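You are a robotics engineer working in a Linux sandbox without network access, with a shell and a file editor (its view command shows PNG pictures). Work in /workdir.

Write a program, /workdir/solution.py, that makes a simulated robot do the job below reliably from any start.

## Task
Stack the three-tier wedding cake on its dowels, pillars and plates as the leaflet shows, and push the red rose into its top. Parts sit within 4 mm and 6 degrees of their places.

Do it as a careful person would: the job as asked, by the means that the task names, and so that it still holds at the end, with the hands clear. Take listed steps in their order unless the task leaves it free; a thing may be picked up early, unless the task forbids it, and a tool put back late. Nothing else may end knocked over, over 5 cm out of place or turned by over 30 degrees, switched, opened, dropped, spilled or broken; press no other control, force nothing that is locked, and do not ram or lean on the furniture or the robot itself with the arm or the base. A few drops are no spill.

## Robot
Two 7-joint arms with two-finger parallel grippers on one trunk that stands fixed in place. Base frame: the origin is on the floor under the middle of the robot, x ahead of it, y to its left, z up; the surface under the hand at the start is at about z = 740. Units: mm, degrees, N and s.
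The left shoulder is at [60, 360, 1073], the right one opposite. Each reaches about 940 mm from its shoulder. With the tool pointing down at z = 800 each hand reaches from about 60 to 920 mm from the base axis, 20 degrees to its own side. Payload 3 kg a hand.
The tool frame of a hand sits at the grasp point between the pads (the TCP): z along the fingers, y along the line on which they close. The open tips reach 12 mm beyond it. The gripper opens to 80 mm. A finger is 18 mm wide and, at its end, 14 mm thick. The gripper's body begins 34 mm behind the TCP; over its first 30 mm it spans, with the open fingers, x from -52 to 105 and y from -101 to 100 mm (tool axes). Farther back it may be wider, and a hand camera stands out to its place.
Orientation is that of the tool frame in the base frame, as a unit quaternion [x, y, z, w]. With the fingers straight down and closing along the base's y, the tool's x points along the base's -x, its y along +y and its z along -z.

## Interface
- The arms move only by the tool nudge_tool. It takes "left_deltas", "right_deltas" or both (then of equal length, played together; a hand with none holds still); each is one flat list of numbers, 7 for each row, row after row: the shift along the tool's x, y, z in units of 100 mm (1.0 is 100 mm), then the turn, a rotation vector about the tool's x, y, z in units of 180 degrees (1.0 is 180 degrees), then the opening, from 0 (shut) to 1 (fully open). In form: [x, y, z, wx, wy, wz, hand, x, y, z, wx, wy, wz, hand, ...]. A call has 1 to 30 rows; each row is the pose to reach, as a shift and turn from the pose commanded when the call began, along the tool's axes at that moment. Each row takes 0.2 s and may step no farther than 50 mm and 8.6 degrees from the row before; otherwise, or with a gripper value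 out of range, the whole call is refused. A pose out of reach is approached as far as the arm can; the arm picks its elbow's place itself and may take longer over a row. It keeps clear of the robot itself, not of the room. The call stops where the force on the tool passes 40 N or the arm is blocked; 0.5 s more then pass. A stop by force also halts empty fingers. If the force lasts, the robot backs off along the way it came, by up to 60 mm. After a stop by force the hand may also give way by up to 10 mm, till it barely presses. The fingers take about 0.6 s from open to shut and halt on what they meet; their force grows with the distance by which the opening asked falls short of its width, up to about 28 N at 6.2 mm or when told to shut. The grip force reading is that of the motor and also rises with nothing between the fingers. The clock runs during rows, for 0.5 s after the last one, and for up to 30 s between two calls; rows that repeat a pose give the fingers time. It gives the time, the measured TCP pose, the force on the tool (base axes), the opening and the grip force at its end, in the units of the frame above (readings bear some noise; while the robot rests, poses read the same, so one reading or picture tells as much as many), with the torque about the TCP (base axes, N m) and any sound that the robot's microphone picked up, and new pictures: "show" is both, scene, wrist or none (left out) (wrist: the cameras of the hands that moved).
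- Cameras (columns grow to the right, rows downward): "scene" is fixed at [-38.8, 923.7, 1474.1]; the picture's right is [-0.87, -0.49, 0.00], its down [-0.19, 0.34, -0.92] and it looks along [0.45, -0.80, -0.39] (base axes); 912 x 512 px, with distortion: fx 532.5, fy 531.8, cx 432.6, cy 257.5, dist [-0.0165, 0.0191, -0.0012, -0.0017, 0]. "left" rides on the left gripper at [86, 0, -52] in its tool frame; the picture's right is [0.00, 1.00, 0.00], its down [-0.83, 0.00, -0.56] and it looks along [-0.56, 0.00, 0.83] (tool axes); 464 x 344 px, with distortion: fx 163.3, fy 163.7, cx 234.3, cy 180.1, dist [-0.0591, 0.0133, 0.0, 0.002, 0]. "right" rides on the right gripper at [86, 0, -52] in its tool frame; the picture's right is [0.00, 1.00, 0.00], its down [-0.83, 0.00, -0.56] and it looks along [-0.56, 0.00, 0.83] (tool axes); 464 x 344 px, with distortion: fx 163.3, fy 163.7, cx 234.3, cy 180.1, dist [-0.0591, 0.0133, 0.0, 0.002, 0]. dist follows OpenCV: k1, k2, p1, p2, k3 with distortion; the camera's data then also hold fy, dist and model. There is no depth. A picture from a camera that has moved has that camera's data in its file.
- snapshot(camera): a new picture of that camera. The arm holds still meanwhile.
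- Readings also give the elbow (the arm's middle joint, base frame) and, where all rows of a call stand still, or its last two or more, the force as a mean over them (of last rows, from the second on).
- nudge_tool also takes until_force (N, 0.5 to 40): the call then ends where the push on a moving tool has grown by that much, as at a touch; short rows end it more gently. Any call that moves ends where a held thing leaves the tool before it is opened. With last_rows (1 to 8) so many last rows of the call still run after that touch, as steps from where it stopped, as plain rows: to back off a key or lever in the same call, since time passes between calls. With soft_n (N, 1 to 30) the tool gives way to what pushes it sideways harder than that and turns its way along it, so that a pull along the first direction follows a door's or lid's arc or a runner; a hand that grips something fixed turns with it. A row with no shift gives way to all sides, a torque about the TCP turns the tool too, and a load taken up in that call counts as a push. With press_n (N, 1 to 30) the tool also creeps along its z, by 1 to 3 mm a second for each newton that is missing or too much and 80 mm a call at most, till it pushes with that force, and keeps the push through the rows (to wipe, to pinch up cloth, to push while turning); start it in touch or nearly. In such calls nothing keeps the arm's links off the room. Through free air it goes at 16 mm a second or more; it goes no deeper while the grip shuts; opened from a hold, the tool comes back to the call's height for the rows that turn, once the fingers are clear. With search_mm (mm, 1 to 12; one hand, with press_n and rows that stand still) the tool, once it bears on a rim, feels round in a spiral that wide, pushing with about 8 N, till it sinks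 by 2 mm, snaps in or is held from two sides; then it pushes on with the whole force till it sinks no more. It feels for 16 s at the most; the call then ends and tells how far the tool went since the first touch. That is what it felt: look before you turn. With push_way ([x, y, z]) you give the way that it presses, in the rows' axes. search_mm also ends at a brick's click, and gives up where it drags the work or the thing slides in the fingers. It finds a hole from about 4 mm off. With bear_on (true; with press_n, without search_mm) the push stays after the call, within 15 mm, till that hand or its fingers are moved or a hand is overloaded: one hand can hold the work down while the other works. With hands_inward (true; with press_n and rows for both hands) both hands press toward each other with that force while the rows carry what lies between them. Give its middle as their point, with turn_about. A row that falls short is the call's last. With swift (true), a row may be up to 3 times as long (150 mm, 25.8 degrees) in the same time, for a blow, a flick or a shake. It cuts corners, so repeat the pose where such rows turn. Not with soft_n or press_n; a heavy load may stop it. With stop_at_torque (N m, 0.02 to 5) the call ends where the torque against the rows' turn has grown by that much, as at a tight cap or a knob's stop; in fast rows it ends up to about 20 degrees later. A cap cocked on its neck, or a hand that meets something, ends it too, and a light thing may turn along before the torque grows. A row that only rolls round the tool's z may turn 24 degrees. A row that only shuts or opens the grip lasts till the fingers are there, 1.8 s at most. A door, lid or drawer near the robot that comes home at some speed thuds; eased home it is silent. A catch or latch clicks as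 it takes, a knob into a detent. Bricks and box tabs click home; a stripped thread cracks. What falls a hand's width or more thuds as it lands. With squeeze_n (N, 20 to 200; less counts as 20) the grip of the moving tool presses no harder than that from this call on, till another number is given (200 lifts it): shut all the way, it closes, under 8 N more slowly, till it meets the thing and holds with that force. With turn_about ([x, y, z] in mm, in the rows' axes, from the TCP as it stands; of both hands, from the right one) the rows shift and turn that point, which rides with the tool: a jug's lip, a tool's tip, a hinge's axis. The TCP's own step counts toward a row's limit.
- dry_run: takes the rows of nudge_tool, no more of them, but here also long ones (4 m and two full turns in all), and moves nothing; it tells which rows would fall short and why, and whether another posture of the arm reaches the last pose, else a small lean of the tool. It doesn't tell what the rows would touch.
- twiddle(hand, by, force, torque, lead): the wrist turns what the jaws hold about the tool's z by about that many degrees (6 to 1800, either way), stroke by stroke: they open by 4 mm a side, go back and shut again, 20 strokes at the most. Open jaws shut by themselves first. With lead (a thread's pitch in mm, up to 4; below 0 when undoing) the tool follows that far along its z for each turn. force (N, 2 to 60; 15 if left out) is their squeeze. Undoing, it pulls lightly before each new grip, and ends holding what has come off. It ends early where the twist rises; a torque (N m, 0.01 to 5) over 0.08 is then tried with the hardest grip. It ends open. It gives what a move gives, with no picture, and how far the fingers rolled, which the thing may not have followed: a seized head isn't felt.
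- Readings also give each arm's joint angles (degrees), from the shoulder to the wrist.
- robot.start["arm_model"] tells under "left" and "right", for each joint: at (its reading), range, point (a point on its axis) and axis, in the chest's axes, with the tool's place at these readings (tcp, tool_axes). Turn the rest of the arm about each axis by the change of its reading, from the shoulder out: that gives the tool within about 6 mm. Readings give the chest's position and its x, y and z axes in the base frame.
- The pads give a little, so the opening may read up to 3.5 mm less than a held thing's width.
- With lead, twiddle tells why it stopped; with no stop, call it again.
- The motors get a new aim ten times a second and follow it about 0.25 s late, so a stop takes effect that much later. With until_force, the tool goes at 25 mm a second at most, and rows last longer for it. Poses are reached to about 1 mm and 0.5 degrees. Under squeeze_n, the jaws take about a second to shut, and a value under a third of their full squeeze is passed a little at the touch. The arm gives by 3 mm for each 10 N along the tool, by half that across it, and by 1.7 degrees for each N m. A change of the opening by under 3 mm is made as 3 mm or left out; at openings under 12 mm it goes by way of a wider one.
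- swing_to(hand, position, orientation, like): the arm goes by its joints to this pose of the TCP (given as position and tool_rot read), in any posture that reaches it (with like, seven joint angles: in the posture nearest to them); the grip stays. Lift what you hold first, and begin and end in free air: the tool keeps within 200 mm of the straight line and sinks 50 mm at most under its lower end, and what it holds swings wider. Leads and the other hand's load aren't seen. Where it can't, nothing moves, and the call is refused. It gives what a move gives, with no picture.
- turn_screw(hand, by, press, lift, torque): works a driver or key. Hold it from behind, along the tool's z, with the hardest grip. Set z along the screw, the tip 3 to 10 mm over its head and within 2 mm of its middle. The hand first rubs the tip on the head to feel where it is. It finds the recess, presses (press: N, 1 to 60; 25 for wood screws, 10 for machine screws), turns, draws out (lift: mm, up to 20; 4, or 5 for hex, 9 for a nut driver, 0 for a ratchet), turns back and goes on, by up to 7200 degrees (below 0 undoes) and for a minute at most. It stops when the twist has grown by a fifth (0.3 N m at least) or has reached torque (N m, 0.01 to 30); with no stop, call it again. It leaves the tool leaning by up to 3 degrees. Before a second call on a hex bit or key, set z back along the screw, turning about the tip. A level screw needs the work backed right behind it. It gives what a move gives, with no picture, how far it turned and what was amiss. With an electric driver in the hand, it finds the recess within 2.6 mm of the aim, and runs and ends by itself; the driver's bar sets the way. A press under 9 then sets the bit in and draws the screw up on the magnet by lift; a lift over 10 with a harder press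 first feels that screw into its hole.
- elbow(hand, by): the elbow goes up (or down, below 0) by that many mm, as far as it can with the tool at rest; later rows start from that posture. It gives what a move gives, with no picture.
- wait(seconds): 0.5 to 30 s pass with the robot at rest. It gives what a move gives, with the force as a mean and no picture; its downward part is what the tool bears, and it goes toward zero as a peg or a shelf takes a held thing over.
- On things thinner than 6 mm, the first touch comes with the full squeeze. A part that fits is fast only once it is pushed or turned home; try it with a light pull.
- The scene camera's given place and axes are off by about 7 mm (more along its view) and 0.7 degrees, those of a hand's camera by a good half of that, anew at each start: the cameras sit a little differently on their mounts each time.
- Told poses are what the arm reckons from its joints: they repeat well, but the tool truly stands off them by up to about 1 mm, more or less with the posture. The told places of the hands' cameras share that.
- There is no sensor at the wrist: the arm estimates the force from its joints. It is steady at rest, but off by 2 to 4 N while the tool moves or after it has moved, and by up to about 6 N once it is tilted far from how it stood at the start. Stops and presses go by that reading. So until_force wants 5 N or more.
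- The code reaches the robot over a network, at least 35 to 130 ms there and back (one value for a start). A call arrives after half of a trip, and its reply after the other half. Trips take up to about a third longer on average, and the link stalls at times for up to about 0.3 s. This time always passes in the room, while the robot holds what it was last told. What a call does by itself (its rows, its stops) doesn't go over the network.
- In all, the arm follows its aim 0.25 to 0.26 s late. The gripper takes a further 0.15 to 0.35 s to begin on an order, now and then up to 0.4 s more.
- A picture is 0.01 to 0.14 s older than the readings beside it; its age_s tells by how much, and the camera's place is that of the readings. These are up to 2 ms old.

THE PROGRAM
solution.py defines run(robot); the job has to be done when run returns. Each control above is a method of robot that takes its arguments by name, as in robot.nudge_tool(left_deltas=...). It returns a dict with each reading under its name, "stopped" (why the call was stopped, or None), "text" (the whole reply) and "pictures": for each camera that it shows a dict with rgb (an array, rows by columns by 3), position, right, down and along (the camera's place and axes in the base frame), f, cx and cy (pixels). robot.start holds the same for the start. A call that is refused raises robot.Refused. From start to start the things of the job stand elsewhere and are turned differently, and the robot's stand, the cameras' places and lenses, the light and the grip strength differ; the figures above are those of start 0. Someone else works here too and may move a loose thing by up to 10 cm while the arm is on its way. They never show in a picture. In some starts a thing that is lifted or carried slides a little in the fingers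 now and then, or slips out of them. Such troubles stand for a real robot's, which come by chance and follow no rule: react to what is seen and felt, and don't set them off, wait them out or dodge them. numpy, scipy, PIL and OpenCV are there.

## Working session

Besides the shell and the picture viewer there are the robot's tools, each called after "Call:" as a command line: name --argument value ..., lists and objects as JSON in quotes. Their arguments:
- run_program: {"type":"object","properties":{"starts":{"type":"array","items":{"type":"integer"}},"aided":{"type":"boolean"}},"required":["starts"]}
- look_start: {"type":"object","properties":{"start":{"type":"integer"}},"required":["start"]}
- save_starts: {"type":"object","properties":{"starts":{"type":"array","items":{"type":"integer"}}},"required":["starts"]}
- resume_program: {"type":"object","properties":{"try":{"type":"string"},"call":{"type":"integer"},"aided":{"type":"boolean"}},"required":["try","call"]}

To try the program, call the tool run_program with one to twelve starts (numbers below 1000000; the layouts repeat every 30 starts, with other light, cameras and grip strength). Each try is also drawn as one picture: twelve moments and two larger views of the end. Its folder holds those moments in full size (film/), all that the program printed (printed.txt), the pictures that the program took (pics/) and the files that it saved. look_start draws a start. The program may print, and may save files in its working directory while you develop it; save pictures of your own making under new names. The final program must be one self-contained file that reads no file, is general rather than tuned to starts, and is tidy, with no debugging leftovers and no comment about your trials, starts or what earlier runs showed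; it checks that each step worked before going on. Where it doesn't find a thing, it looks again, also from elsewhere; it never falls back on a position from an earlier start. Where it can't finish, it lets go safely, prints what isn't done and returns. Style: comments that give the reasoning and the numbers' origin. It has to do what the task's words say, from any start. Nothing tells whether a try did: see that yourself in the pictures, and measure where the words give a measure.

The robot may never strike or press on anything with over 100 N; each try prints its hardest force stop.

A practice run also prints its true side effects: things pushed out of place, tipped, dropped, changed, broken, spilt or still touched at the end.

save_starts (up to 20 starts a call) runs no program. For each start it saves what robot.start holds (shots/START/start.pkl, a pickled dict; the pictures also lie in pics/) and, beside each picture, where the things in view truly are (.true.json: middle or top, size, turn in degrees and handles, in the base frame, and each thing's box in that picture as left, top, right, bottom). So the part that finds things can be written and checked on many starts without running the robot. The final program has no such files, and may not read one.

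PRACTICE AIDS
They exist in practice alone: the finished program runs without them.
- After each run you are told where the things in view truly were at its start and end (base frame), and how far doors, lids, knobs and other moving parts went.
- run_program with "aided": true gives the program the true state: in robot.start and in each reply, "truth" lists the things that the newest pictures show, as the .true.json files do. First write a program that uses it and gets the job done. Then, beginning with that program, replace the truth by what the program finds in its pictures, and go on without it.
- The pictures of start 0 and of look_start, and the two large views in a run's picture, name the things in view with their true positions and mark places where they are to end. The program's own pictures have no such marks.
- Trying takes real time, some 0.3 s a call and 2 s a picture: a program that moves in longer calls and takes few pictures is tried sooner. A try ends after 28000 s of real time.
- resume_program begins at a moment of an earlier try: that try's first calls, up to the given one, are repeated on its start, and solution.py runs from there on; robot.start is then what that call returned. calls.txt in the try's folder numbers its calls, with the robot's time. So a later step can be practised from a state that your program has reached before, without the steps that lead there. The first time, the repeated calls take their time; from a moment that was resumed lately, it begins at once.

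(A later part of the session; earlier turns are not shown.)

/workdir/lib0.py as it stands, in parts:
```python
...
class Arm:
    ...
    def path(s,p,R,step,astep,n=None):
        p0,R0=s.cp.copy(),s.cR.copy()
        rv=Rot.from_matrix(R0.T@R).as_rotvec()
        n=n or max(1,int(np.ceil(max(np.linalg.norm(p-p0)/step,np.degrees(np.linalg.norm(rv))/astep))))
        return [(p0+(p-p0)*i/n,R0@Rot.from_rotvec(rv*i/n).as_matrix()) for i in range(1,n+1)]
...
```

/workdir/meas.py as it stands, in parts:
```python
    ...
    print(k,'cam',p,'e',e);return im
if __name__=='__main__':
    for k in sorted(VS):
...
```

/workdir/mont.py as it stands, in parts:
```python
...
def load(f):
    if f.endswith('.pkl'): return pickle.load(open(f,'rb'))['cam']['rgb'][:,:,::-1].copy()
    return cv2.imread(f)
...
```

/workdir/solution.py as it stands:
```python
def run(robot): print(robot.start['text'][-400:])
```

View /workdir/v/a.png

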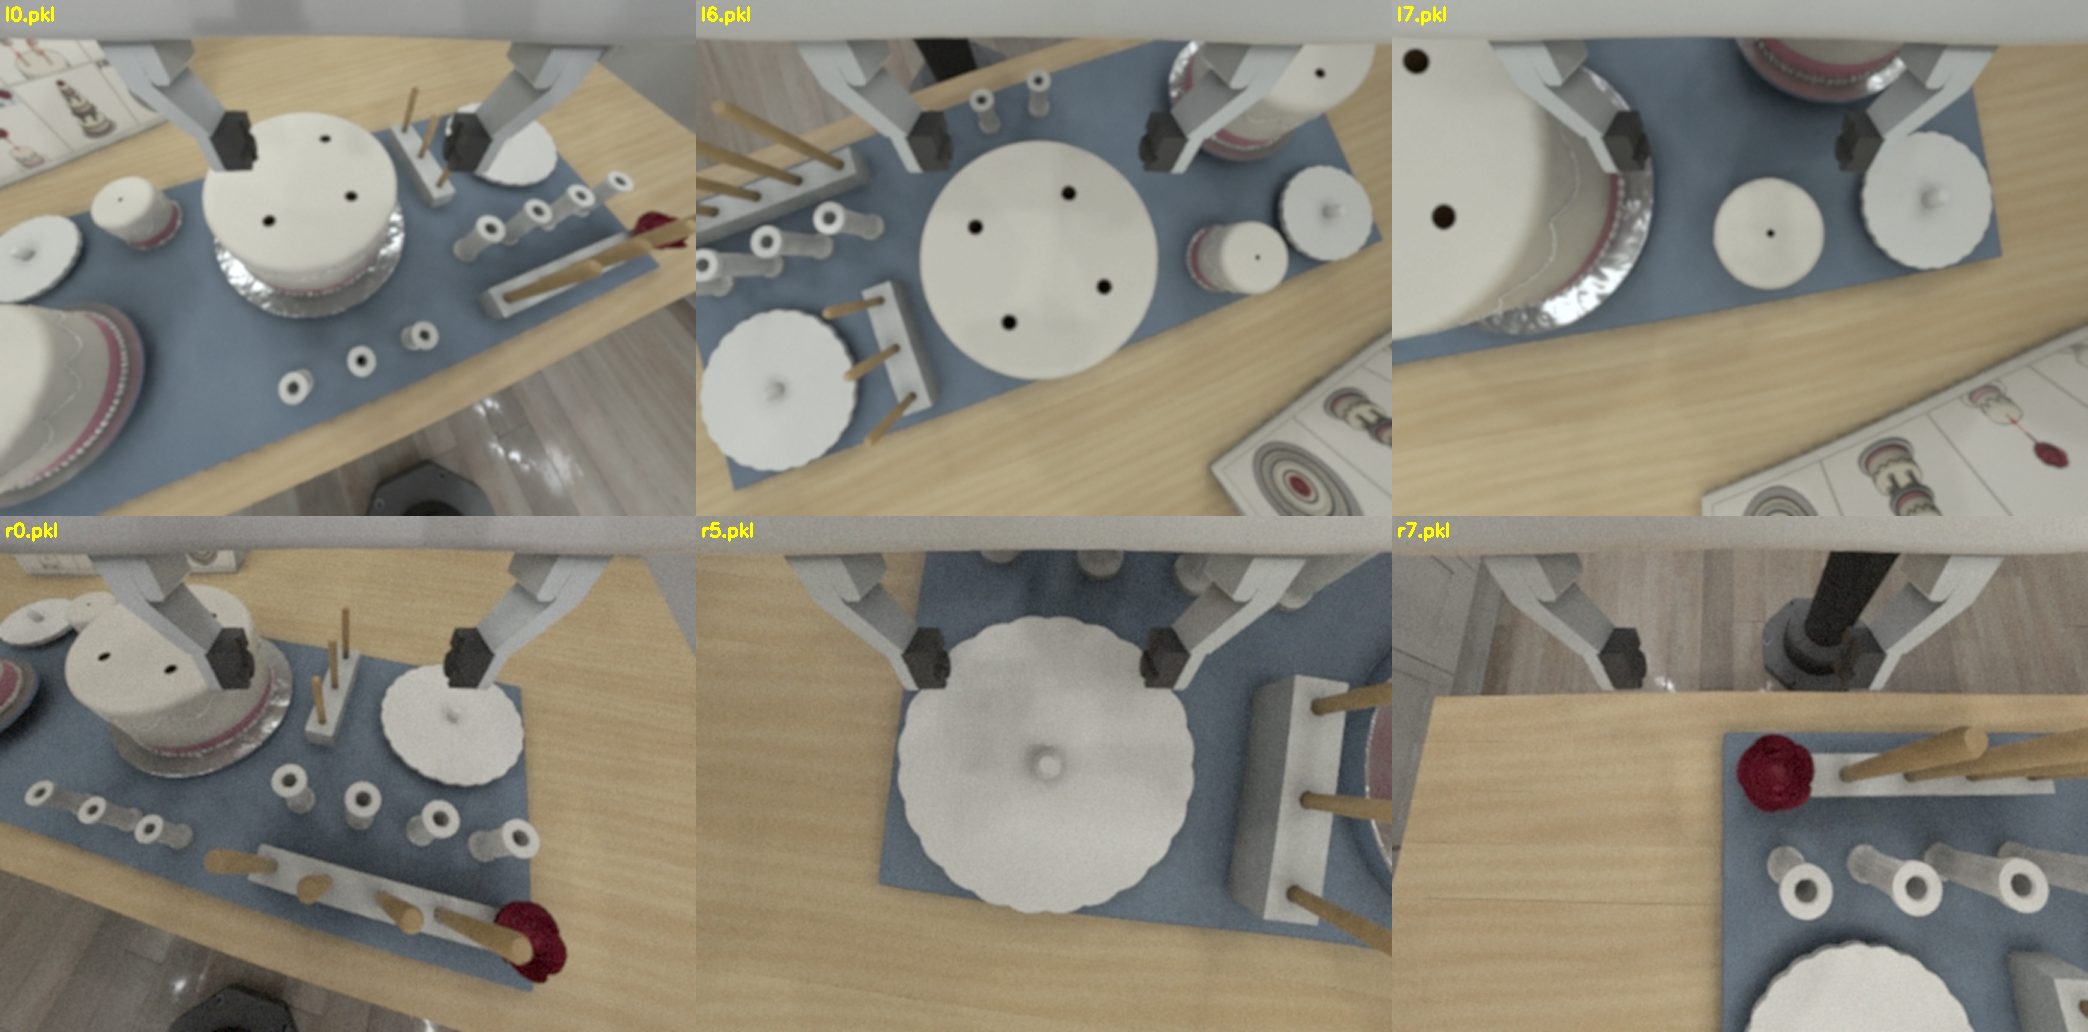

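View /workdir/v/b.png

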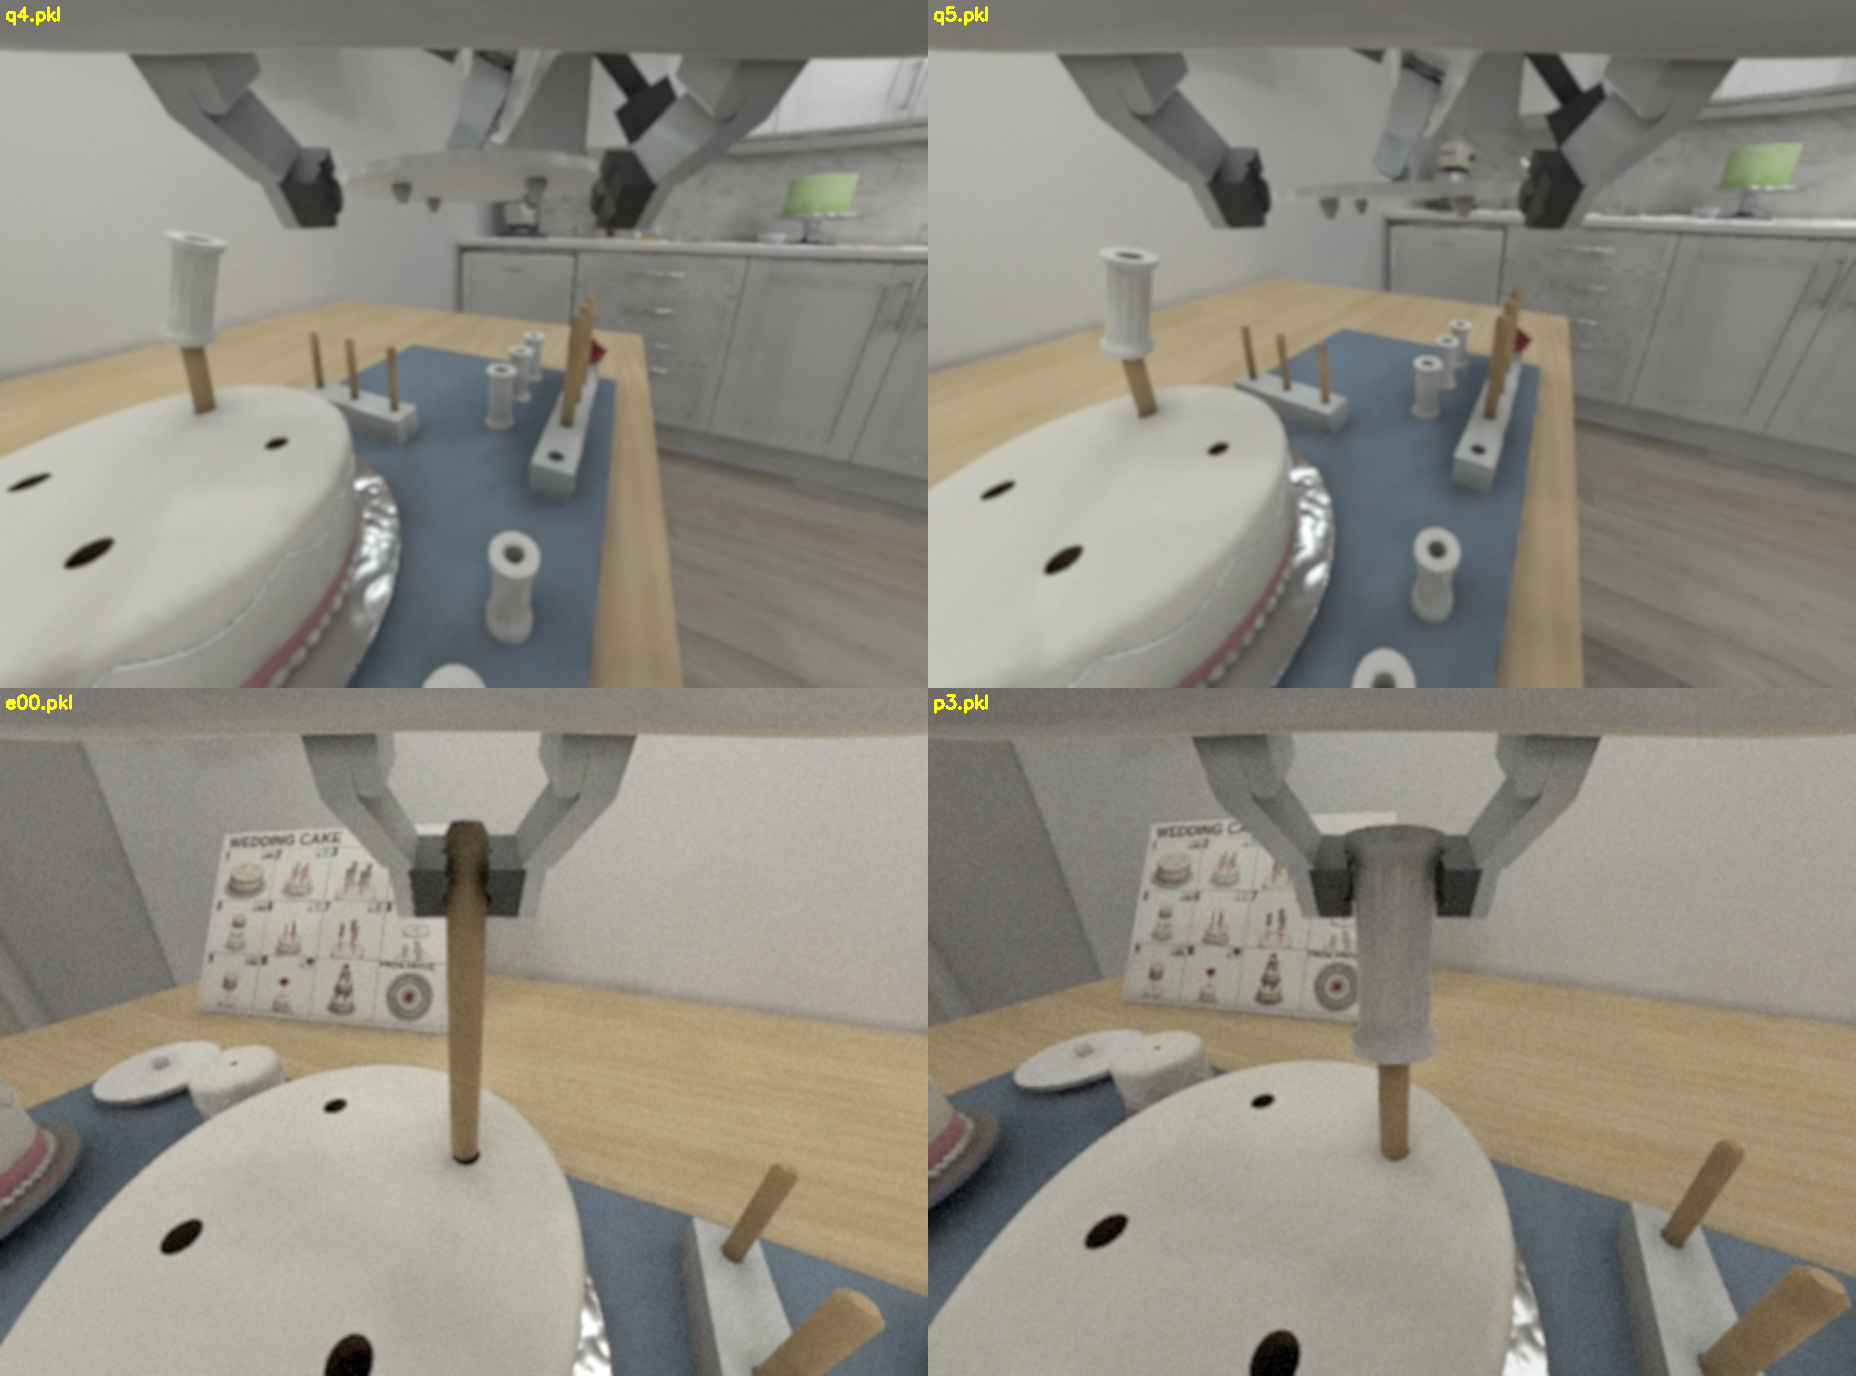

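```bash
cd /workdir; mkdir -p src; cat > src/a_motion.py <<'E'
import numpy as np
import cv2
from scipy.ndimage import map_coordinates, maximum_filter
from scipy.optimize import least_squares
from scipy.spatial.transform import Rotation

UP = np.array([0.0, 0.0, 1.0])
LENS = np.array([86.0, 0.0, -52.0])


def turn(axis, degrees):
    return Rotation.from_rotvec(np.radians(degrees) * np.asarray(axis, float)).as_matrix()


def heading(degrees):
    return np.array([np.cos(np.radians(degrees)), np.sin(np.radians(degrees)), 0.0])


def bearing(v):
    return np.degrees(np.arctan2(v[1], v[0]))


def wrap(degrees, period=360.0):
    return (degrees + period / 2) % period - period / 2


def tool(yaw, lean, roll=0.0):
    return turn(UP, yaw) @ turn([0, -1, 0], lean) @ np.diag([-1.0, 1.0, -1.0]) @ turn(UP, roll)


def angle_between(a, b):
    return np.degrees(Rotation.from_matrix(a.T @ b).magnitude())


class Hand:
    def __init__(self, robot, side):
        self.robot, self.side = robot, side
        self.sign = 1 if side == "left" else -1
        self.shoulder = np.array([60.0, 360.0 * self.sign, 1073.0])
        self.opening = 80.0
        self.mount = np.zeros(6)
        self.read(robot.start)

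    def read(self, reply):
        key = self.side + "_"
        self.p = np.array(reply[key + "position"], float)
        self.R = Rotation.from_quat(reply[key + "tool_rot"]).as_matrix()
        self.gap = reply[key + "finger_gap"]
        self.squeeze = reply[key + "grasp_force"]
        self.force = np.array(reply.get(key + "mean force", reply[key + "contact_force"]), float)
        self.joints = np.array(reply[key + "joint angles"], float)

    def rows(self, poses):
        flat = []
        for p, R in poses:
            flat += [*(self.R.T @ (p - self.p) / 100), *(Rotation.from_matrix(self.R.T @ R).as_rotvec() / np.pi), self.opening / 80]
        return [float(v) for v in flat]

    def move(self, p=None, R=None, **options):
        return move({self: (self.p if p is None else p, self.R if R is None else R)}, **options)

    def shift(self, by, **options):
        return self.move(self.p + by, **options)

    def settle(self, p, R, within=0.4, **options):
        for _ in range(4):
            stopped = self.move(p, R, **options)
            if stopped or (np.linalg.norm(self.p - p) < within and angle_between(self.R, R) < 0.3):
                break
        return stopped

    def set_opening(self, mm):
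        self.opening = float(np.clip(mm, 0, 80))
        self.move(hold=3)

    def natural_yaw(self, p):
        return bearing(p - self.shoulder)

    def wrist(self, p, R):
        z = R[:, 2]
        flange = p - 207 * z
        back = self.shoulder - flange
        back -= (back @ z) * z
        return flange + 88 * back / np.linalg.norm(back)

    def reach(self, p, R):
        return np.linalg.norm(self.wrist(p, R) - self.shoulder)


def move(goals, step=40.0, hold=2, **options):
    count = 1
    for hand, (p, R) in goals.items():
        count = max(count, int(np.ceil(max(np.linalg.norm(p - hand.p) / step, angle_between(hand.R, R) / 7.0))))
    shares = list(np.arange(1, count + 1) / count) + [1.0] * hold
    paths = {}
    for hand, (p, R) in goals.items():
        spin = Rotation.from_matrix(hand.R.T @ R).as_rotvec()
        paths[hand] = [(hand.p + s * (p - hand.p), hand.R @ Rotation.from_rotvec(s * spin).as_matrix()) for s in shares]
    for first in range(0, len(shares), 30):
        rows = {hand.side + "_deltas": hand.rows(path[first:first + 30]) for hand, path in paths.items()}
        reply = hand.robot.nudge_tool(**rows, **options)
        for hand in goals:
            hand.read(reply)
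        if reply["stopped"]:
            return reply["stopped"]
    return None


def block(x, y, z):
    axes = [np.linspace(a, b, 2 + int(abs(b - a) / 12)) for a, b in (x, y, z)]
    grid = np.stack(np.meshgrid(*axes, indexing="ij"), -1).reshape(-1, 3)
    return grid[((grid == grid.min(0)) | (grid == grid.max(0))).any(1)]


HAND_BODY = np.vstack([block((-20, 20), (-101, 101), (-82, -34)), block((-52, 52), (-52, 52), (-160, -46))[::2],
                       block((-10, 12), (-30, 30), (-25, 0)) @ turn([0, 1, 0], -34).T + LENS])
HAND_BODY = HAND_BODY[(HAND_BODY[:, 0] < 25) | (HAND_BODY[:, 0] > 60) | (HAND_BODY[:, 2] < -85)]


def outline(hand, p, R, gap):
    fingers = [block((-9, 9), sorted((s * (gap / 2 + a), s * (gap / 2 + b))), z)
               for s in (-1, 1) for a, b, z in ((0, 14, (-8, 12)), (8, 24, (-18, -8)), (14, 36, (-34, -18)))]
    points = np.vstack(fingers + [HAND_BODY]) @ R.T + p
    wrist = hand.wrist(p, R)
    side = np.cross(R[:, 2], wrist - p)
    side /= np.linalg.norm(side)
    balls = [wrist + d * side for d in (-50, 0, 50)] + [wrist + (hand.shoulder + 250 * UP - wrist) * s for s in (0.1, 0.2, 0.3)]
    return np.vstack([np.c_[points, np.zeros(len(points))], np.c_[balls, np.full(6, 65.0)]])


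def clearance(points, posts):
    posts = np.asarray(posts, float).reshape(-1, 4)
    beside = np.hypot(points[:, :1] - posts[:, 0], points[:, 1:2] - posts[:, 1]) - posts[:, 3]
    above = points[:, 2:3] - posts[:, 2]
    apart = np.hypot(np.maximum(beside, 0), np.maximum(above, 0)) + np.minimum(np.maximum(beside, above), 0)
    return (apart - points[:, 3:]).min()


def best_yaw(hand, p, lean, gap, posts, yaws=None, high=60):
    best = (-1e9, 0.0)
    natural = hand.natural_yaw(p)
    for yaw in natural + np.arange(-60, 61, 7.5) if yaws is None else yaws:
        R = tool(yaw, lean)
        spare = 712 - max(hand.reach(p, R), hand.reach(p + high * UP, R))
        if spare < 0:
            continue
        score = min(clearance(outline(hand, p, R, gap), posts), 14) + 0.2 * min(spare, 20) - 4 - 0.04 * abs(wrap(yaw - natural))
        best = max(best, (score, yaw))
    return best
E
cat > src/dbg.py <<'E'

import pickle,time
np.set_printoptions(suppress=True,precision=1,linewidth=220)
def snap(hand,name,**extra):
    o=hand.robot.snapshot(camera=hand.side)
    pickle.dump(dict(cam=o['pictures'][hand.side],o={hand.side+'_position':hand.p,'R':hand.R,'gap':hand.gap,'truth':o.get('truth'),'side':hand.side,**extra}),open(name+'.pkl','wb'))
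    return o
def say(h,*a): print(h.side[0],*a,'p',h.p,'F',h.force,'gap',h.gap,h.squeeze,'q',h.joints.round().astype(int))
def near(o,name,p,r=60):
    for t in o.get('truth') or []:
        if name in t['name'] and np.linalg.norm(np.array(t['centre'])[:2]-p[:2])<r: print('    T',t['name'],t['centre'],t['yaw'],t['tilt'],t['foot_top_z'])
E
cat > ex2.py <<'E'
A=np.array
C=A([795.,50,842])
def world():
    W={'bottom':[795,50,842,91],'board':[795,50,754,115],'mid':[700,320,844,66],'midb':[700,320,776,77],'top':[865,240,804,35],'P':[830,-255,766,82],'p':[860,375,766,54],'rose':[630,-315,811,23],'mat':[750,0,750,2000]}
    for i in range(4): W['D%d'%i]=[630,-115-48*i,874,6];W['L%d'%i]=[697,-115-62*i,810,14]
    for i in range(3): W['d%d'%i]=[780+50*i,-115,840,4.5];W['l%d'%i]=[630,-10+60*i,795,11.5]
    return W
def plan(hands,W,key,pick,place,gap,skip=(),leans=(30,25,35,20),dyaw=None):
    posts=[v for k,v in W.items() if k!=key];posts2=[v for k,v in W.items() if k!=key and k not in skip];best=(-1e9,)
    for h in hands:
        for i,lean in enumerate(leans):
            if dyaw is None:
                a=best_yaw(h,pick,lean,gap+14,posts);b=best_yaw(h,place,lean,gap+8,posts2)
            else:
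                a,b=max((((best_yaw(h,pick,lean,gap+14,posts,[y]),best_yaw(h,place,lean,gap+8,posts2,[y+d]))) for y in np.arange(-75,76,7.5) for d in dyaw),key=lambda t:min(t[0][0],t[1][0]))
            s=min(a[0],b[0])+.2*max(a[0],b[0])-.5*i
            if s>best[0]: best=(s,h,lean,a[1],b[1],a[0],b[0])
    print(key,best[1].side,np.round(best[2:],1));return best[1:5]
def jobs(hands,W,level):
    n,ring,top,a0,D,P=(4,52,842,45,'D','L') if level==0 else (3,34,978,0,'d','l')
    holes=sorted([A([795,50,top])+ring*heading(a0+360/n*i) for i in range(n)],key=lambda p:-p[0]+.1*p[1])
    dl,dr,dp,pl,pr=(120,6,43,60,14) if level==0 else (86,4.5,28,45,11.5)
    for i,hp in enumerate(holes):
        k=D+str(i);pick=A(W[k][:3],float)-12*UP
        yield ('dowel',k,hp,pick,hp+(dp-12)*UP,dl-12,hp[2],2*dr)+plan(hands,W,k,pick,hp+(dp-12)*UP,2*dr);W[k]=[*hp[:2],top+dp,dr]
    for i,hp in enumerate(holes):
        k=P+str(i);pick=A(W[k][:3],float)-12*UP
        yield ('pillar',k,hp,pick,hp+(pl-12)*UP,pl-12,top+dp,2*pr)+plan(hands,W,k,pick,hp+(pl-12)*UP,2*pr);W[k]=[*hp[:2],top+pl,pr]
def park(h):
    if h.p[2]<1040:h.move(A([h.p[0]-20,h.p[1],1050]))
    h.move(A([520,330*h.sign,max(1080,h.p[2])]),tool(0,15))
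def probe(h,dz):
    z=h.p[2];h.shift(-dz*UP,step=2);return h.p[2]-(z-dz)
def observe(o,t,yaw,name,up=95,dist=235,lean=30):
    y=yaw-75*o.sign;R=tool(y,lean);o.move(t-dist*heading(y)+up*UP-R@LENS,R);say(o,'obs');return snap(o,name)
def insert(h,hover,R,entry,name):
    for dx,dy in[(0,0)]+[(1.8*np.cos(a),1.8*np.sin(a)) for a in np.radians([0,180,60,240,120,300])]:
        h.settle(hover+[dx,dy,0]-(entry-2)*UP,R);lag=probe(h,6.5);say(h,'probe',dx,dy,round(lag,1))
        if lag<1.5: return True
        h.shift((7)*UP)
def level(robot,hands,W,lv,pics=True):
    for kind,k,hp,pick,place,below,entry,w,h,lean,y0,y1 in jobs(hands,W,lv):
        o=hands[1-hands.index(h)];safe=max(v[2] for v in W.values())+below+20
        R=tool(y0,lean);h.opening=w+14;h.move(A([*h.p[:2],max(h.p[2],safe-below+40)]));h.move(A([*pick[:2],h.p[2]]),R);h.settle(pick+60*UP,R);near(snap(h,k+'a'),kind,pick,110 if k[1]=='0' else 25);s=h.settle(pick,R,step=15);say(h,'pick',s);h.set_opening(0);snap(h,k+'b');s=h.shift(30*UP,step=10);s=s or h.move(A([*h.p[:2],safe]));say(h,'lifted',s)
        R=tool(y1,lean);hover=A([*hp[:2],entry+below+10]);s=h.move(A([*hp[:2],safe]),R);h.settle(hover,R);say(h,'hover',s,hover)
        near(snap(h,k+'c'),kind,hp,25);observe(o,A([*hp[:2],entry]),y1,k+'o');park(o)
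        if h.gap<3: print('LOST');return
        if not insert(h,hover,R,10,k): print('MISSED');return
        s=h.shift(UP*(place[2]+1.5-h.p[2]),step=5,until_force=6);say(h,'down',s);h.set_opening(w+8);h.shift(50*UP,step=15);near(snap(h,k+'e'),kind,hp,25)
        if h.side=='left' or k[1]=='9':park(h)
def run(robot):
    hands=[Hand(robot,'right'),Hand(robot,'left')];W=world();park(hands[1]);level(robot,hands,W,0)
if __name__=='__main__' and 0:
    pass
E
cat src/a_motion.py src/dbg.py ex2.py > solution.py; cat > tmp.py <<'E'
from solution import *
class Rb: start=pickle.load(open('shots/0/start.pkl','rb'))
hands=[Hand(Rb,'right'),Hand(Rb,'left')];W=world();t=time.time()
list(jobs(hands,W,0))
plan(hands,W,'P',A([830,-255,775.]),A([795,50,915.]),13,dyaw=(0,90,-90));W['P']=[795,50,906,82];W['mid']=[795,50,978,66];W['midb']=[795,50,910,77]
list(jobs(hands,W,1))
plan(hands,W,'p',A([860,375,775.]),A([795,50,1036.]),13,dyaw=(0,120,-120));W['p']=[795,50,1027,54]
plan(hands,W,'top',A([865,240,792.]),A([795,50,1069.]),66);W['top']=[795,50,1081,35]
plan(hands,W,'rose',A([630,-315,797.]),A([795,50,1097.]),44);print(time.time()-t,len(HAND_BODY))
E
python3 tmp.py
```

```text
D0 left [ 30.  -47.3 -24.2  13.7  14. ]
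D1 left [ 30.  -42.5 -19.5  14.   14. ]
D2 left [ 30.  -45.1 -26.4  14.   14. ]
D3 left [ 30.  -47.4 -21.4  14.   14. ]
L0 right [25.  58.5 25.8 10.8 12.3]
L1 left [ 30.  -40.1 -19.5  14.   12.1]
L2 right [ 30.  -49.2  28.1  11.6  12.1]
L3 right [20.  -9.7 32.6 13.4 12.4]
P right [30.   7.5  7.5 10.1 11.8]
d0 right [35.  26.3 28.1 13.7  1. ]
d1 right [30.  47.7 27.9 12.8  1.1]
d2 right [30.  46.6 31.5 12.2  1.1]
l0 left [ 30.   27.  -22.   11.   11.1]
l1 right [30.  35.7 27.9 14.  11.1]
l2 left [ 30.  -23.7 -21.3  14.   11.1]
p left [35.   0.   0.   5.3  4.8]
top left [ 30.  -31.  -22.9  12.9  14. ]
rose right [30.   4.5 29.2 14.   0.1]
8.069026231765747 640
```

```bash
cd /workdir; python3 - <<'E'
s=open('ex2.py').read()
s=s.replace("s=min(a[0],b[0])+.2*max(a[0],b[0])-.5*i","s=min(a[0],b[0])+.2*max(a[0],b[0])-.5*i-4*(pick[1]*h.sign<-50)")
s=s.replace("A([520,330*h.sign,max(1080,h.p[2])]),tool(0,15)","A([480,400*h.sign,max(1080,h.p[2])]),tool(0,15)")
s=s.replace("pick=A(W[k][:3],float)-12*UP\n        yield ('dowel',k,hp,pick,hp+(dp-12)*UP,dl-12,hp[2],2*dr)+plan(hands,W,k,pick,hp+(dp-12)*UP,2*dr)","pick=A(W[k][:3],float)-7*UP\n        yield ('dowel',k,hp,pick,hp+(dp-7)*UP,dl-7,hp[2],2*dr)+plan(hands,W,k,pick,hp+(dp-7)*UP,2*dr)")
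s=s.replace("R=tool(y0,lean);h.opening","(park(o) if abs(o.p[1])<390 else 0);R=tool(y0,lean);h.opening")
s=s.replace("        if h.side=='left' or k[1]=='9':park(h)\n","")
open('ex2.py','w').write(s)
E
cat src/a_motion.py src/dbg.py ex2.py > solution.py; python3 tmp.py
```

```text
D0 right [25.  45.8 25.8 13.1 14. ]
D1 left [ 30.  -42.5 -19.5  14.   14. ]
D2 right [25.  52.1 28.1 12.5 14. ]
D3 right [30.  10.  40.1 14.  13.7]
L0 right [25.  58.5 25.8 10.8 12.3]
L1 left [ 30.  -40.1 -19.5  14.   12.1]
L2 right [ 30.  -49.2  28.1  11.6  12.1]
L3 right [20.  -9.7 32.6 13.4 12.4]
P right [30.   7.5  7.5 10.1 11.8]
d0 right [35.  26.3 28.1 13.7  6. ]
d1 right [30.  47.7 27.9 12.8  6.1]
d2 right [30.  46.6 31.5 12.3  6.1]
l0 left [ 30.   27.  -22.   11.   11.1]
l1 right [30.  35.7 27.9 14.  11.1]
l2 left [ 30.  -23.7 -21.3  14.   11.1]
p left [35.   0.   0.   5.3  4.8]
top left [ 30.  -31.  -22.9  12.9  14. ]
rose right [30.   4.5 29.2 14.   0.1]
9.634104490280151 640
```

Call:
run_program --starts '[3]' --aided true

```text
start 3: the program ran to its end; ended at 391 s after 260 calls; force stops 0; side effects: none; picture: runs/012_start3/film.png
truly, at the start (base frame, mm): bottom cake tier middle [795.0, 50.0, 796.0], turned -90.0 degrees; long cake dowel middle [630.0, -115.0, 814.0], turned -90.0 degrees; long cake pillar middle [697.0, -115.0, 780.0], turned -90.0 degrees; long cake dowel middle [630.0, -163.0, 814.0], turned -90.0 degrees; long cake pillar middle [697.0, -177.0, 780.0], turned -90.0 degrees; long cake dowel middle [630.0, -211.0, 814.0], turned -90.0 degrees; long cake pillar middle [697.0, -239.0, 780.0], turned -90.0 degrees; long cake dowel middle [630.0, -259.0, 814.0], turned -90.0 degrees; long cake pillar middle [697.0, -301.0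, 780.0], turned -90.0 degrees; large separator plate middle [830.0, -255.0, 765.0], turned -90.0 degrees; middle cake tier middle [700.0, 320.0, 808.0], turned -90.0 degrees; short cake dowel middle [780.0, -115.0, 797.0], turned -90.0 degrees; short cake pillar middle [630.0, 110.0, 772.0], turned -90.0 degrees; short cake dowel middle [830.0, -115.0, 797.0], turned -90.0 degrees; short cake pillar middle [630.0, 50.0, 772.0], turned -90.0 degrees; short cake dowel middle [880.0, -115.0, 797.0], turned -90.0 degrees
truly, at the end (base frame, mm): bottom cake tier middle [795.0, 50.0, 796.0], turned -90.0 degrees; long cake pillar middle [832.0, 14.0, 872.0], turned -122.0 degrees; long cake pillar middle [832.0, 86.0, 872.0], turned -70.0 degrees; long cake pillar middle [759.0, 12.0, 872.0], turned -13.0 degrees; long cake dowel middle [758.0, 87.0, 827.0], turned -61.0 degrees; long cake pillar middle [758.0, 86.0, 872.0], turned -48.0 degrees; large separator plate middle [830.0, -255.0, 765.0], turned -90.0 degrees; middle cake tier middle [700.0, 320.0, 808.0], turned -90.0 degrees; short cake dowel middle [780.0, -115.0, 797.0], turned -90.0 degrees; short cake pillar middle [630.0, 110.0, 772.0], turned -90.0 degrees; short cake dowel middle [830.0, -115.0, 797.0], turned -90.0 degrees; short cake pillar middle [630.0, 50.0, 772.0], turned -90.0 degrees; short cake dowel middle [880.0, -115.0, 797.0], turned -90.0 degrees; short cake pillar middle [630.0, -10.0, 772.0], turned -90.0 degrees; small separator plate middle [860.0, 375.0, 765.0], turned -90.0 degrees; top cake tier middle [865.0, 240.0, 777.0], turned -90.0 degrees
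 T long cake pillar [697.0, -177.0, 780.0] -90.0 0 [750.0, 810.0]
l pick None p [ 697.1 -176.6  798. ] F [ 2.1 -0.6  1.1] gap 41.7 0.1 q [ 21  68  27  67 -48  24  26]
l lifted None p [ 696.4 -176.9  970. ] F [0.9 1.  0.2] gap 24.9 42.3 q [ 15  52  36  74 -43  35  22]
l hover None [831.8  86.8 943. ] p [831.8  86.7 942.9] F [ 2.  -0.1 -0.6] gap 24.9 42.2 q [ -3  50  30  79 -39  29  22]
    T long cake pillar [832.0, 87.0, 925.0] -70.0 0 [895.0, 955.0]
r obs p [755.7 -24.7 977.3] F [0.5 0.5 0. ] gap 35.8 0.0 q [ 161  -51 -126   90  -37   34  -14]
l probe 0 0 -0.1 p [831.3  86.4 928.5] F [ 1.2 -0.6  1.1] gap 24.9 41.4 q [ -3  51  29  79 -39  28  22]
l down None p [832.   86.2 891.4] F [ 2.   1.  -1.2] gap 24.9 42.6 q [ -2  54  28  78 -43  25  24]
    T long cake pillar [832.0, 86.0, 872.0] -70.0 0 [842.0, 902.0]
L2 right [ 30.  -49.2  28.1  11.6  12.1]
    T long cake pillar [697.0, -239.0, 780.0] -90.0 0 [750.0, 810.0]
r pick None p [ 696.4 -239.1  797.7] F [-0.6 -1.7  1.7] gap 42.0 0.2 q [ 46  44 -33 112 -18  19  88]
r lifted None p [ 696.3 -239.3  970.4] F [ 0.1 -1.1  1.2] gap 24.9 42.3 q [ 51  23 -39 114 -22  36  82]
r hover None [758.2  13.2 943. ] p [758.3  13.8 943. ] F [-0.9 -0.6 -0.5] gap 24.9 41.9 q [23 40  6 90 -8 20  4]
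    T long cake pillar [758.0, 13.0, 924.0] -12.0 1 [894.0, 955.0]
l obs p [666.3 111.4 977.6] F [ 2.3 -0.9 -1.1] gap 35.8 0.1 q [-15  20  38 122   7  15 -35]
r probe 0 0 0.7 p [758.5  13.2 928.7] F [ 0.7 -0.3  1.9] gap 24.9 41.7 q [24 41  5 90 -9 18  6]
r down None p [758.5  12.8 890.9] F [ 0.5 -1.2 -0.2] gap 24.9 41.9 q [24 45  4 90 -9 15  6]
    T long cake pillar [759.0, 12.0, 872.0] -13.0 0 [842.0, 902.0]
L3 right [20.  -9.7 32.6 13.4 12.4]
    T long cake pillar [697.0, -301.0, 780.0] -90.0 0 [750.0, 810.0]
r pick None p [ 697.2 -300.9  797.7] F [-0.8 -0.6  1.5] gap 41.7 0.0 q [ 15  37  -9 119  -6   6  23]
r lifted None p [ 697.2 -302.1  970.7] F [-0.1 -1.9  0.6] gap 24.9 41.9 q [ 16  16 -10 121  -7  25  21]
r hover None [758.2  86.8 943. ] p [758.4  87.  942.8] F [-0.4  0.4 -0.3] gap 24.9 41.9 q [28 51  7 66 -7 43  3]
    T long cake pillar [758.0, 86.0, 925.0] -48.0 1 [895.0, 955.0]
l obs p [659.9 177.5 978.6] F [ 2.  -1.6 -0.2] gap 35.8 0.0 q [-24  16  42 128  15  14 -42]
r probe 0 0 0.3 p [758.5  86.7 928.5] F [ 0.5 -0.8 -0.5] gap 24.9 41.9 q [28 52  7 67 -8 42  3]
r down None p [758.7  86.5 891.1] F [-0.6 -0.4 -0.5] gap 24.9 42.2 q [28 55  7 67 -8 38  4]
    T long cake pillar [758.0, 86.0, 872.0] -48.0 0 [842.0, 902.0]
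```

```bash
cd /workdir; cat runs/012*/printed.txt | cut -c1-190
```

```text
D0 right [25.  45.8 25.8 13.1 14. ]
    T long cake dowel [630.0, -115.0, 814.0] -90.0 0 [754.0, 874.0]
    T long cake dowel [630.0, -163.0, 814.0] -90.0 0 [754.0, 874.0]
    T long cake dowel [630.0, -211.0, 814.0] -90.0 0 [754.0, 874.0]
r pick None p [ 629.4 -114.5  867.1] F [ 0.1 -0.9  0.7] gap 25.8 0.1 q [ 10  26  15 126  28   7 -50]
r lifted None p [ 629.5 -114.2 1006.8] F [-0.7  0.8 -0.2] gap 10.9 41.7 q [ 13   9  10 126  20  24 -40]
r hover None [831.8  13.2 965. ] p [831.3  13.5 964.9] F [-0.3 -0.6 -0.5] gap 10.9 42.0 q [27 54 -2 59  2 42 -1]
    T long cake dowel [831.0, 13.0, 912.0] -110.0 0 [852.0, 972.0]
l obs p [743.5 114.7 934.1] F [ 2.6 -0.5 -0.1] gap 80.1 0.2 q [  9  32  12 104  26  21 -54]
r probe 0 0 -0.1 p [831.5  12.9 950.4] F [-0.8 -0.8  0.3] gap 10.9 42.0 q [27 55 -1 60  2 40 -1]
r down None p [831.9  12.8 879.9] F [0.3 0.  1.5] gap 10.9 42.1 q [26 61 -1 59  2 35 -1]
    T long cake dowel [831.0, 13.0, 827.0] -110.0 0 [767.0, 887.0]
D1 left [ 30.  -42.5 -19.5  14.   14. ]
    T long cake dowel [630.0, -163.0, 814.0] -90.0 0 [754.0, 874.0]
l pick None p [ 630.3 -163.2  867.1] F [1.5 0.3 0.3] gap 25.8 0.1 q [ 30  46  12  93 -27  13  19]
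l lifted None p [ 630.  -163.3 1017.7] F [ 0.7 -1.2 -0.5] gap 10.9 42.1 q [ 23  33  22  94 -21  27  13]
l hover None [831.8  86.8 965. ] p [831.7  86.4 964.9] F [ 1.4 -1.3  0.1] gap 10.9 41.8 q [ 10  44  12  81 -16  27  10]
    T long cake dowel [832.0, 86.0, 912.0] -66.0 0 [852.0, 972.0]
r obs p [756.5 -24.6 936.5] F [ 0.2  2.4 -0.6] gap 19.9 0.0 q [ 28  38  -4  91  37  29 -59]
l probe 0 0 0.1 p [831.5  87.1 950.6] F [ 3.4 -1.   0.4] gap 10.9 41.8 q [ 10  45  12  82 -16  25  10]
l down None p [831.7  86.8 880.4] F [ 0.5 -1.6  0.1] gap 10.9 42.4 q [ 10  52  11  80 -20  20  13]
    T long cake dowel [832.0, 87.0, 827.0] -66.0 0 [767.0, 887.0]
D2 right [25.  52.1 28.1 12.5 14. ]
    T long cake dowel [630.0, -211.0, 814.0] -90.0 0 [754.0, 874.0]
r pick None p [ 629.8 -210.9  866.8] F [ 1.2 -1.6 -1. ] gap 25.8 0.0 q [ 35  23 -19 126  64  23 -92]
r lifted None p [ 629.8 -211.6 1018.5] F [ 0.8 -0.8  0.3] gap 10.6 41.9 q [ 40   4 -28 128  32  33 -64]
r hover None [758.2  13.2 965. ] p [758.3  13.4 964.9] F [ 0.1 -1.3 -0.7] gap 10.6 41.9 q [ 51  43 -28  84  30  34 -17]
    T long cake dowel [759.0, 13.0, 912.0] -113.0 0 [852.0, 972.0]
l obs p [666.1 111.2 934.2] F [ 1.7 -1.6  0.8] gap 19.9 0.0 q [ -5  23  28 122  17  10 -44]
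r probe 0 0 0.3 p [758.3  13.8 950.6] F [-0.4  0.   0.8] gap 10.6 42.1 q [ 50  44 -28  85  31  33 -17]
r down None p [757.9  13.5 879.8] F [ 0.6 -1.4  1. ] gap 10.9 41.9 q [ 49  50 -25  84  35  27 -20]
    T long cake dowel [758.0, 13.0, 827.0] -112.0 0 [767.0, 887.0]
D3 right [30.  10.  40.1 14.  13.7]
    T long cake dowel [630.0, -259.0, 814.0] -90.0 0 [754.0, 874.0]
r pick None p [ 630.  -258.7  867. ] F [-1.2  0.1  1.1] gap 25.8 0.0 q [ 18  23   2 129  76  -6 -68]
r lifted None p [ 629.5 -258.5 1018.3] F [-0.6 -0.3  0.2] gap 10.9 41.8 q [ 68   0 -57 138   2  12  -1]
r hover None [758.2  86.8 965. ] p [757.8  87.1 965.2] F [0.2 0.9 1.4] gap 10.9 41.9 q [ 51  48 -25  76  38  33 -29]
    T long cake dowel [758.0, 87.0, 913.0] -60.0 0 [853.0, 973.0]
l obs p [647.6 164.2 934.3] F [1.2 0.3 0.1] gap 19.9 0.1 q [ -8  18  27 131  14   4 -32]
r probe 0 0 0.6 p [757.8  86.4 950.9] F [-1.4  0.2  0.9] gap 10.9 41.3 q [ 50  49 -24  76  38  32 -30]
r down None p [758.2  86.5 879.4] F [-0.7 -0.6  1.8] gap 10.9 41.3 q [ 47  56 -20  75  40  26 -32]
    T long cake dowel [758.0, 87.0, 827.0] -61.0 0 [767.0, 887.0]
L0 right [25.  58.5 25.8 10.8 12.3]
    T long cake pillar [697.0, -115.0, 780.0] -90.0 0 [750.0, 810.0]
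    T long cake pillar [697.0, -177.0, 780.0] -90.0 0 [750.0, 810.0]
r pick None p [ 696.8 -115.2  797.8] F [-0.5  0.5  0.9] gap 41.7 0.1 q [ 29  42  -8 104  58  23 -86]
r lifted None p [ 696.2 -115.2  953.1] F [-0.1  0.4 -1. ] gap 24.9 42.1 q [ 36  25 -18 109  43  34 -71]
r hover None [831.8  13.2 943. ] p [831.2  13.4 942.8] F [-0.2 -0.8  0.1] gap 24.9 41.7 q [ 43  60 -30  58  34  43 -14]
    T long cake pillar [831.0, 14.0, 926.0] -122.0 0 [896.0, 956.0]
l obs p [744.6 114.6 978.3] F [ 1.4 -0.4  0.2] gap 19.9 0.1 q [-10  31  32 105   2  23 -37]
r probe 0 0 -0.9 p [831.9  12.9 928.1] F [-0.2 -0.5  0.8] gap 24.9 42.4 q [ 42  61 -29  58  34  42 -14]
r down None p [831.5  13.1 892.3] F [ 1.2 -0.6  0.7] gap 24.9 41.6 q [ 42  64 -28  58  34  39 -14]
    T long cake pillar [832.0, 14.0, 872.0] -122.0 0 [842.0, 902.0]
L1 left [ 30.  -40.1 -19.5  14.   12.1]
    T long cake pillar [697.0, -177.0, 780.0] -90.0 0 [750.0, 810.0]
l pick None p [ 697.1 -176.6  798. ] F [ 2.1 -0.6  1.1] gap 41.7 0.1 q [ 21  68  27  67 -48  24  26]
l lifted None p [ 696.4 -176.9  970. ] F [0.9 1.  0.2] gap 24.9 42.3 q [ 15  52  36  74 -43  35  22]
l hover None [831.8  86.8 943. ] p [831.8  86.7 942.9] F [ 2.  -0.1 -0.6] gap 24.9 42.2 q [ -3  50  30  79 -39  29  22]
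    T long cake pillar [832.0, 87.0, 925.0] -70.0 0 [895.0, 955.0]
r obs p [755.7 -24.7 977.3] F [0.5 0.5 0. ] gap 35.8 0.0 q [ 161  -51 -126   90  -37   34  -14]
l probe 0 0 -0.1 p [831.3  86.4 928.5] F [ 1.2 -0.6  1.1] gap 24.9 41.4 q [ -3  51  29  79 -39  28  22]
l down None p [832.   86.2 891.4] F [ 2.   1.  -1.2] gap 24.9 42.6 q [ -2  54  28  78 -43  25  24]
    T long cake pillar [832.0, 86.0, 872.0] -70.0 0 [842.0, 902.0]
L2 right [ 30.  -49.2  28.1  11.6  12.1]
    T long cake pillar [697.0, -239.0, 780.0] -90.0 0 [750.0, 810.0]
r pick None p [ 696.4 -239.1  797.7] F [-0.6 -1.7  1.7] gap 42.0 0.2 q [ 46  44 -33 112 -18  19  88]
r lifted None p [ 696.3 -239.3  970.4] F [ 0.1 -1.1  1.2] gap 24.9 42.3 q [ 51  23 -39 114 -22  36  82]
r hover None [758.2  13.2 943. ] p [758.3  13.8 943. ] F [-0.9 -0.6 -0.5] gap 24.9 41.9 q [23 40  6 90 -8 20  4]
    T long cake pillar [758.0, 13.0, 924.0] -12.0 1 [894.0, 955.0]
l obs p [666.3 111.4 977.6] F [ 2.3 -0.9 -1.1] gap 35.8 0.1 q [-15  20  38 122   7  15 -35]
r probe 0 0 0.7 p [758.5  13.2 928.7] F [ 0.7 -0.3  1.9] gap 24.9 41.7 q [24 41  5 90 -9 18  6]
r down None p [758.5  12.8 890.9] F [ 0.5 -1.2 -0.2] gap 24.9 41.9 q [24 45  4 90 -9 15  6]
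    T long cake pillar [759.0, 12.0, 872.0] -13.0 0 [842.0, 902.0]
L3 right [20.  -9.7 32.6 13.4 12.4]
    T long cake pillar [697.0, -301.0, 780.0] -90.0 0 [750.0, 810.0]
r pick None p [ 697.2 -300.9  797.7] F [-0.8 -0.6  1.5] gap 41.7 0.0 q [ 15  37  -9 119  -6   6  23]
r lifted None p [ 697.2 -302.1  970.7] F [-0.1 -1.9  0.6] gap 24.9 41.9 q [ 16  16 -10 121  -7  25  21]
r hover None [758.2  86.8 943. ] p [758.4  87.  942.8] F [-0.4  0.4 -0.3] gap 24.9 41.9 q [28 51  7 66 -7 43  3]
    T long cake pillar [758.0, 86.0, 925.0] -48.0 1 [895.0, 955.0]
l obs p [659.9 177.5 978.6] F [ 2.  -1.6 -0.2] gap 35.8 0.0 q [-24  16  42 128  15  14 -42]
r probe 0 0 0.3 p [758.5  86.7 928.5] F [ 0.5 -0.8 -0.5] gap 24.9 41.9 q [28 52  7 67 -8 42  3]
r down None p [758.7  86.5 891.1] F [-0.6 -0.4 -0.5] gap 24.9 42.2 q [28 55  7 67 -8 38  4]
    T long cake pillar [758.0, 86.0, 872.0] -48.0 0 [842.0, 902.0]
```

```bash
cd /workdir; sed -i 's/^def run(robot):/def run0(robot):/' ex2.py; cat > ex3.py <<'E'
def fresh(robot):
    robot.start=dict(robot.start)
    for s in('left','right'):
        if s+'_position' not in robot.start: pass
    o=robot.wait(seconds=.5);robot.start.update(o)
    hands=[Hand(robot,'right'),Hand(robot,'left')]
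    for h in hands:h.opening=h.gap
    return hands
def plate(robot,h,o,src,top,y0,y1,lean,k):
    R=tool(y0,lean);h.opening=30;h.move(A([*h.p[:2],top+100]));h.move(A([*src,h.p[2]]),R);h.settle(A([*src,840.]),R);snap(h,k+'a');h.settle(A([*src,783.]),R,step=15);say(h,'pick');h.set_opening(0);snap(h,k+'b');h.shift(10*UP,step=5);h.move(A([*src,top+70]));say(h,'lift')
    R=tool(y1,lean);hover=A([795,50,top+33+12.]);h.move(hover+25*UP,R);h.settle(hover,R);near(snap(h,k+'c'),'plate',C,30)
    t=A([795,50,top+18.]);observe(o,t,y1,k+'o',0,240,38);observe(o,t,y1+20*o.sign,k+'p',-15,230,42)
    ok=insert(h,hover,R,12,k);snap(o,k+'q')
    if not ok:return
    s=h.shift(UP*(top+22-h.p[2]),step=2,until_force=6);say(h,'down',s);snap(o,k+'r');h.set_opening(26);h.shift(60*UP,step=15);near(snap(h,k+'e'),'plate',C,30);snap(o,k+'s');park(o);return True
def cradle(c,yaw,out=0,lean=36,gap=50):
    return A(c,float)-heading(yaw)*(np.sqrt(76.5**2-gap**2/4)+10.2+out)-1.3*UP,tool(yaw,lean)
def run(robot):
    r,l=hands=fresh(robot)
    if not plate(robot,r,l,(830,-255),902,7.5,7.5,30,'P'):return
    Y={l:-105,r:62};c=A([700,320,772.])
    def go(c,out,**k):
        s=move({h:cradle(c,Y[h],out) for h in hands},**k)
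        for h in hands:say(h,'go',c,out,s,h.p-cradle(c,Y[h],out)[0])
        return s
    l.opening=r.opening=50
    l.move(A([620,440,1050.]),tool(-50,25));l.move(*cradle(c+200*UP,Y[l],30));r.move(A([620,50,1050.]),tool(40,30));r.move(*cradle(c+200*UP,Y[r],30))
    go(c+100*UP,14);go(c+100*UP,14);snap(l,'Ml0');snap(r,'Mr0');go(c+15*UP,14,step=15);go(c,14,step=5);go(c,14);snap(l,'Ml1');snap(r,'Mr1')
    go(c,0,step=3);near(snap(l,'Ml2'),'middle',c);go(c+6*UP,0,step=2);near(snap(l,'Ml3'),'middle',c);snap(r,'Mr3');go(c+40*UP,0,step=6);near(snap(l,'Ml4'),'middle',c)
    go(c+175*UP,0,step=15);near(snap(l,'Ml5'),'middle',c);d=A([795,50,906.]);go(d+41*UP,0,step=15);go(d+22*UP,0,step=5);go(d+22*UP,0);near(snap(l,'Ml6'),'middle',d);snap(r,'Mr6')
E
cat src/a_motion.py src/dbg.py ex2.py ex3.py > solution.py; tail -2 runs/012*/calls.txt
```

```text
259 390.5 s nudge_tool
260 390.6 s snapshot
```

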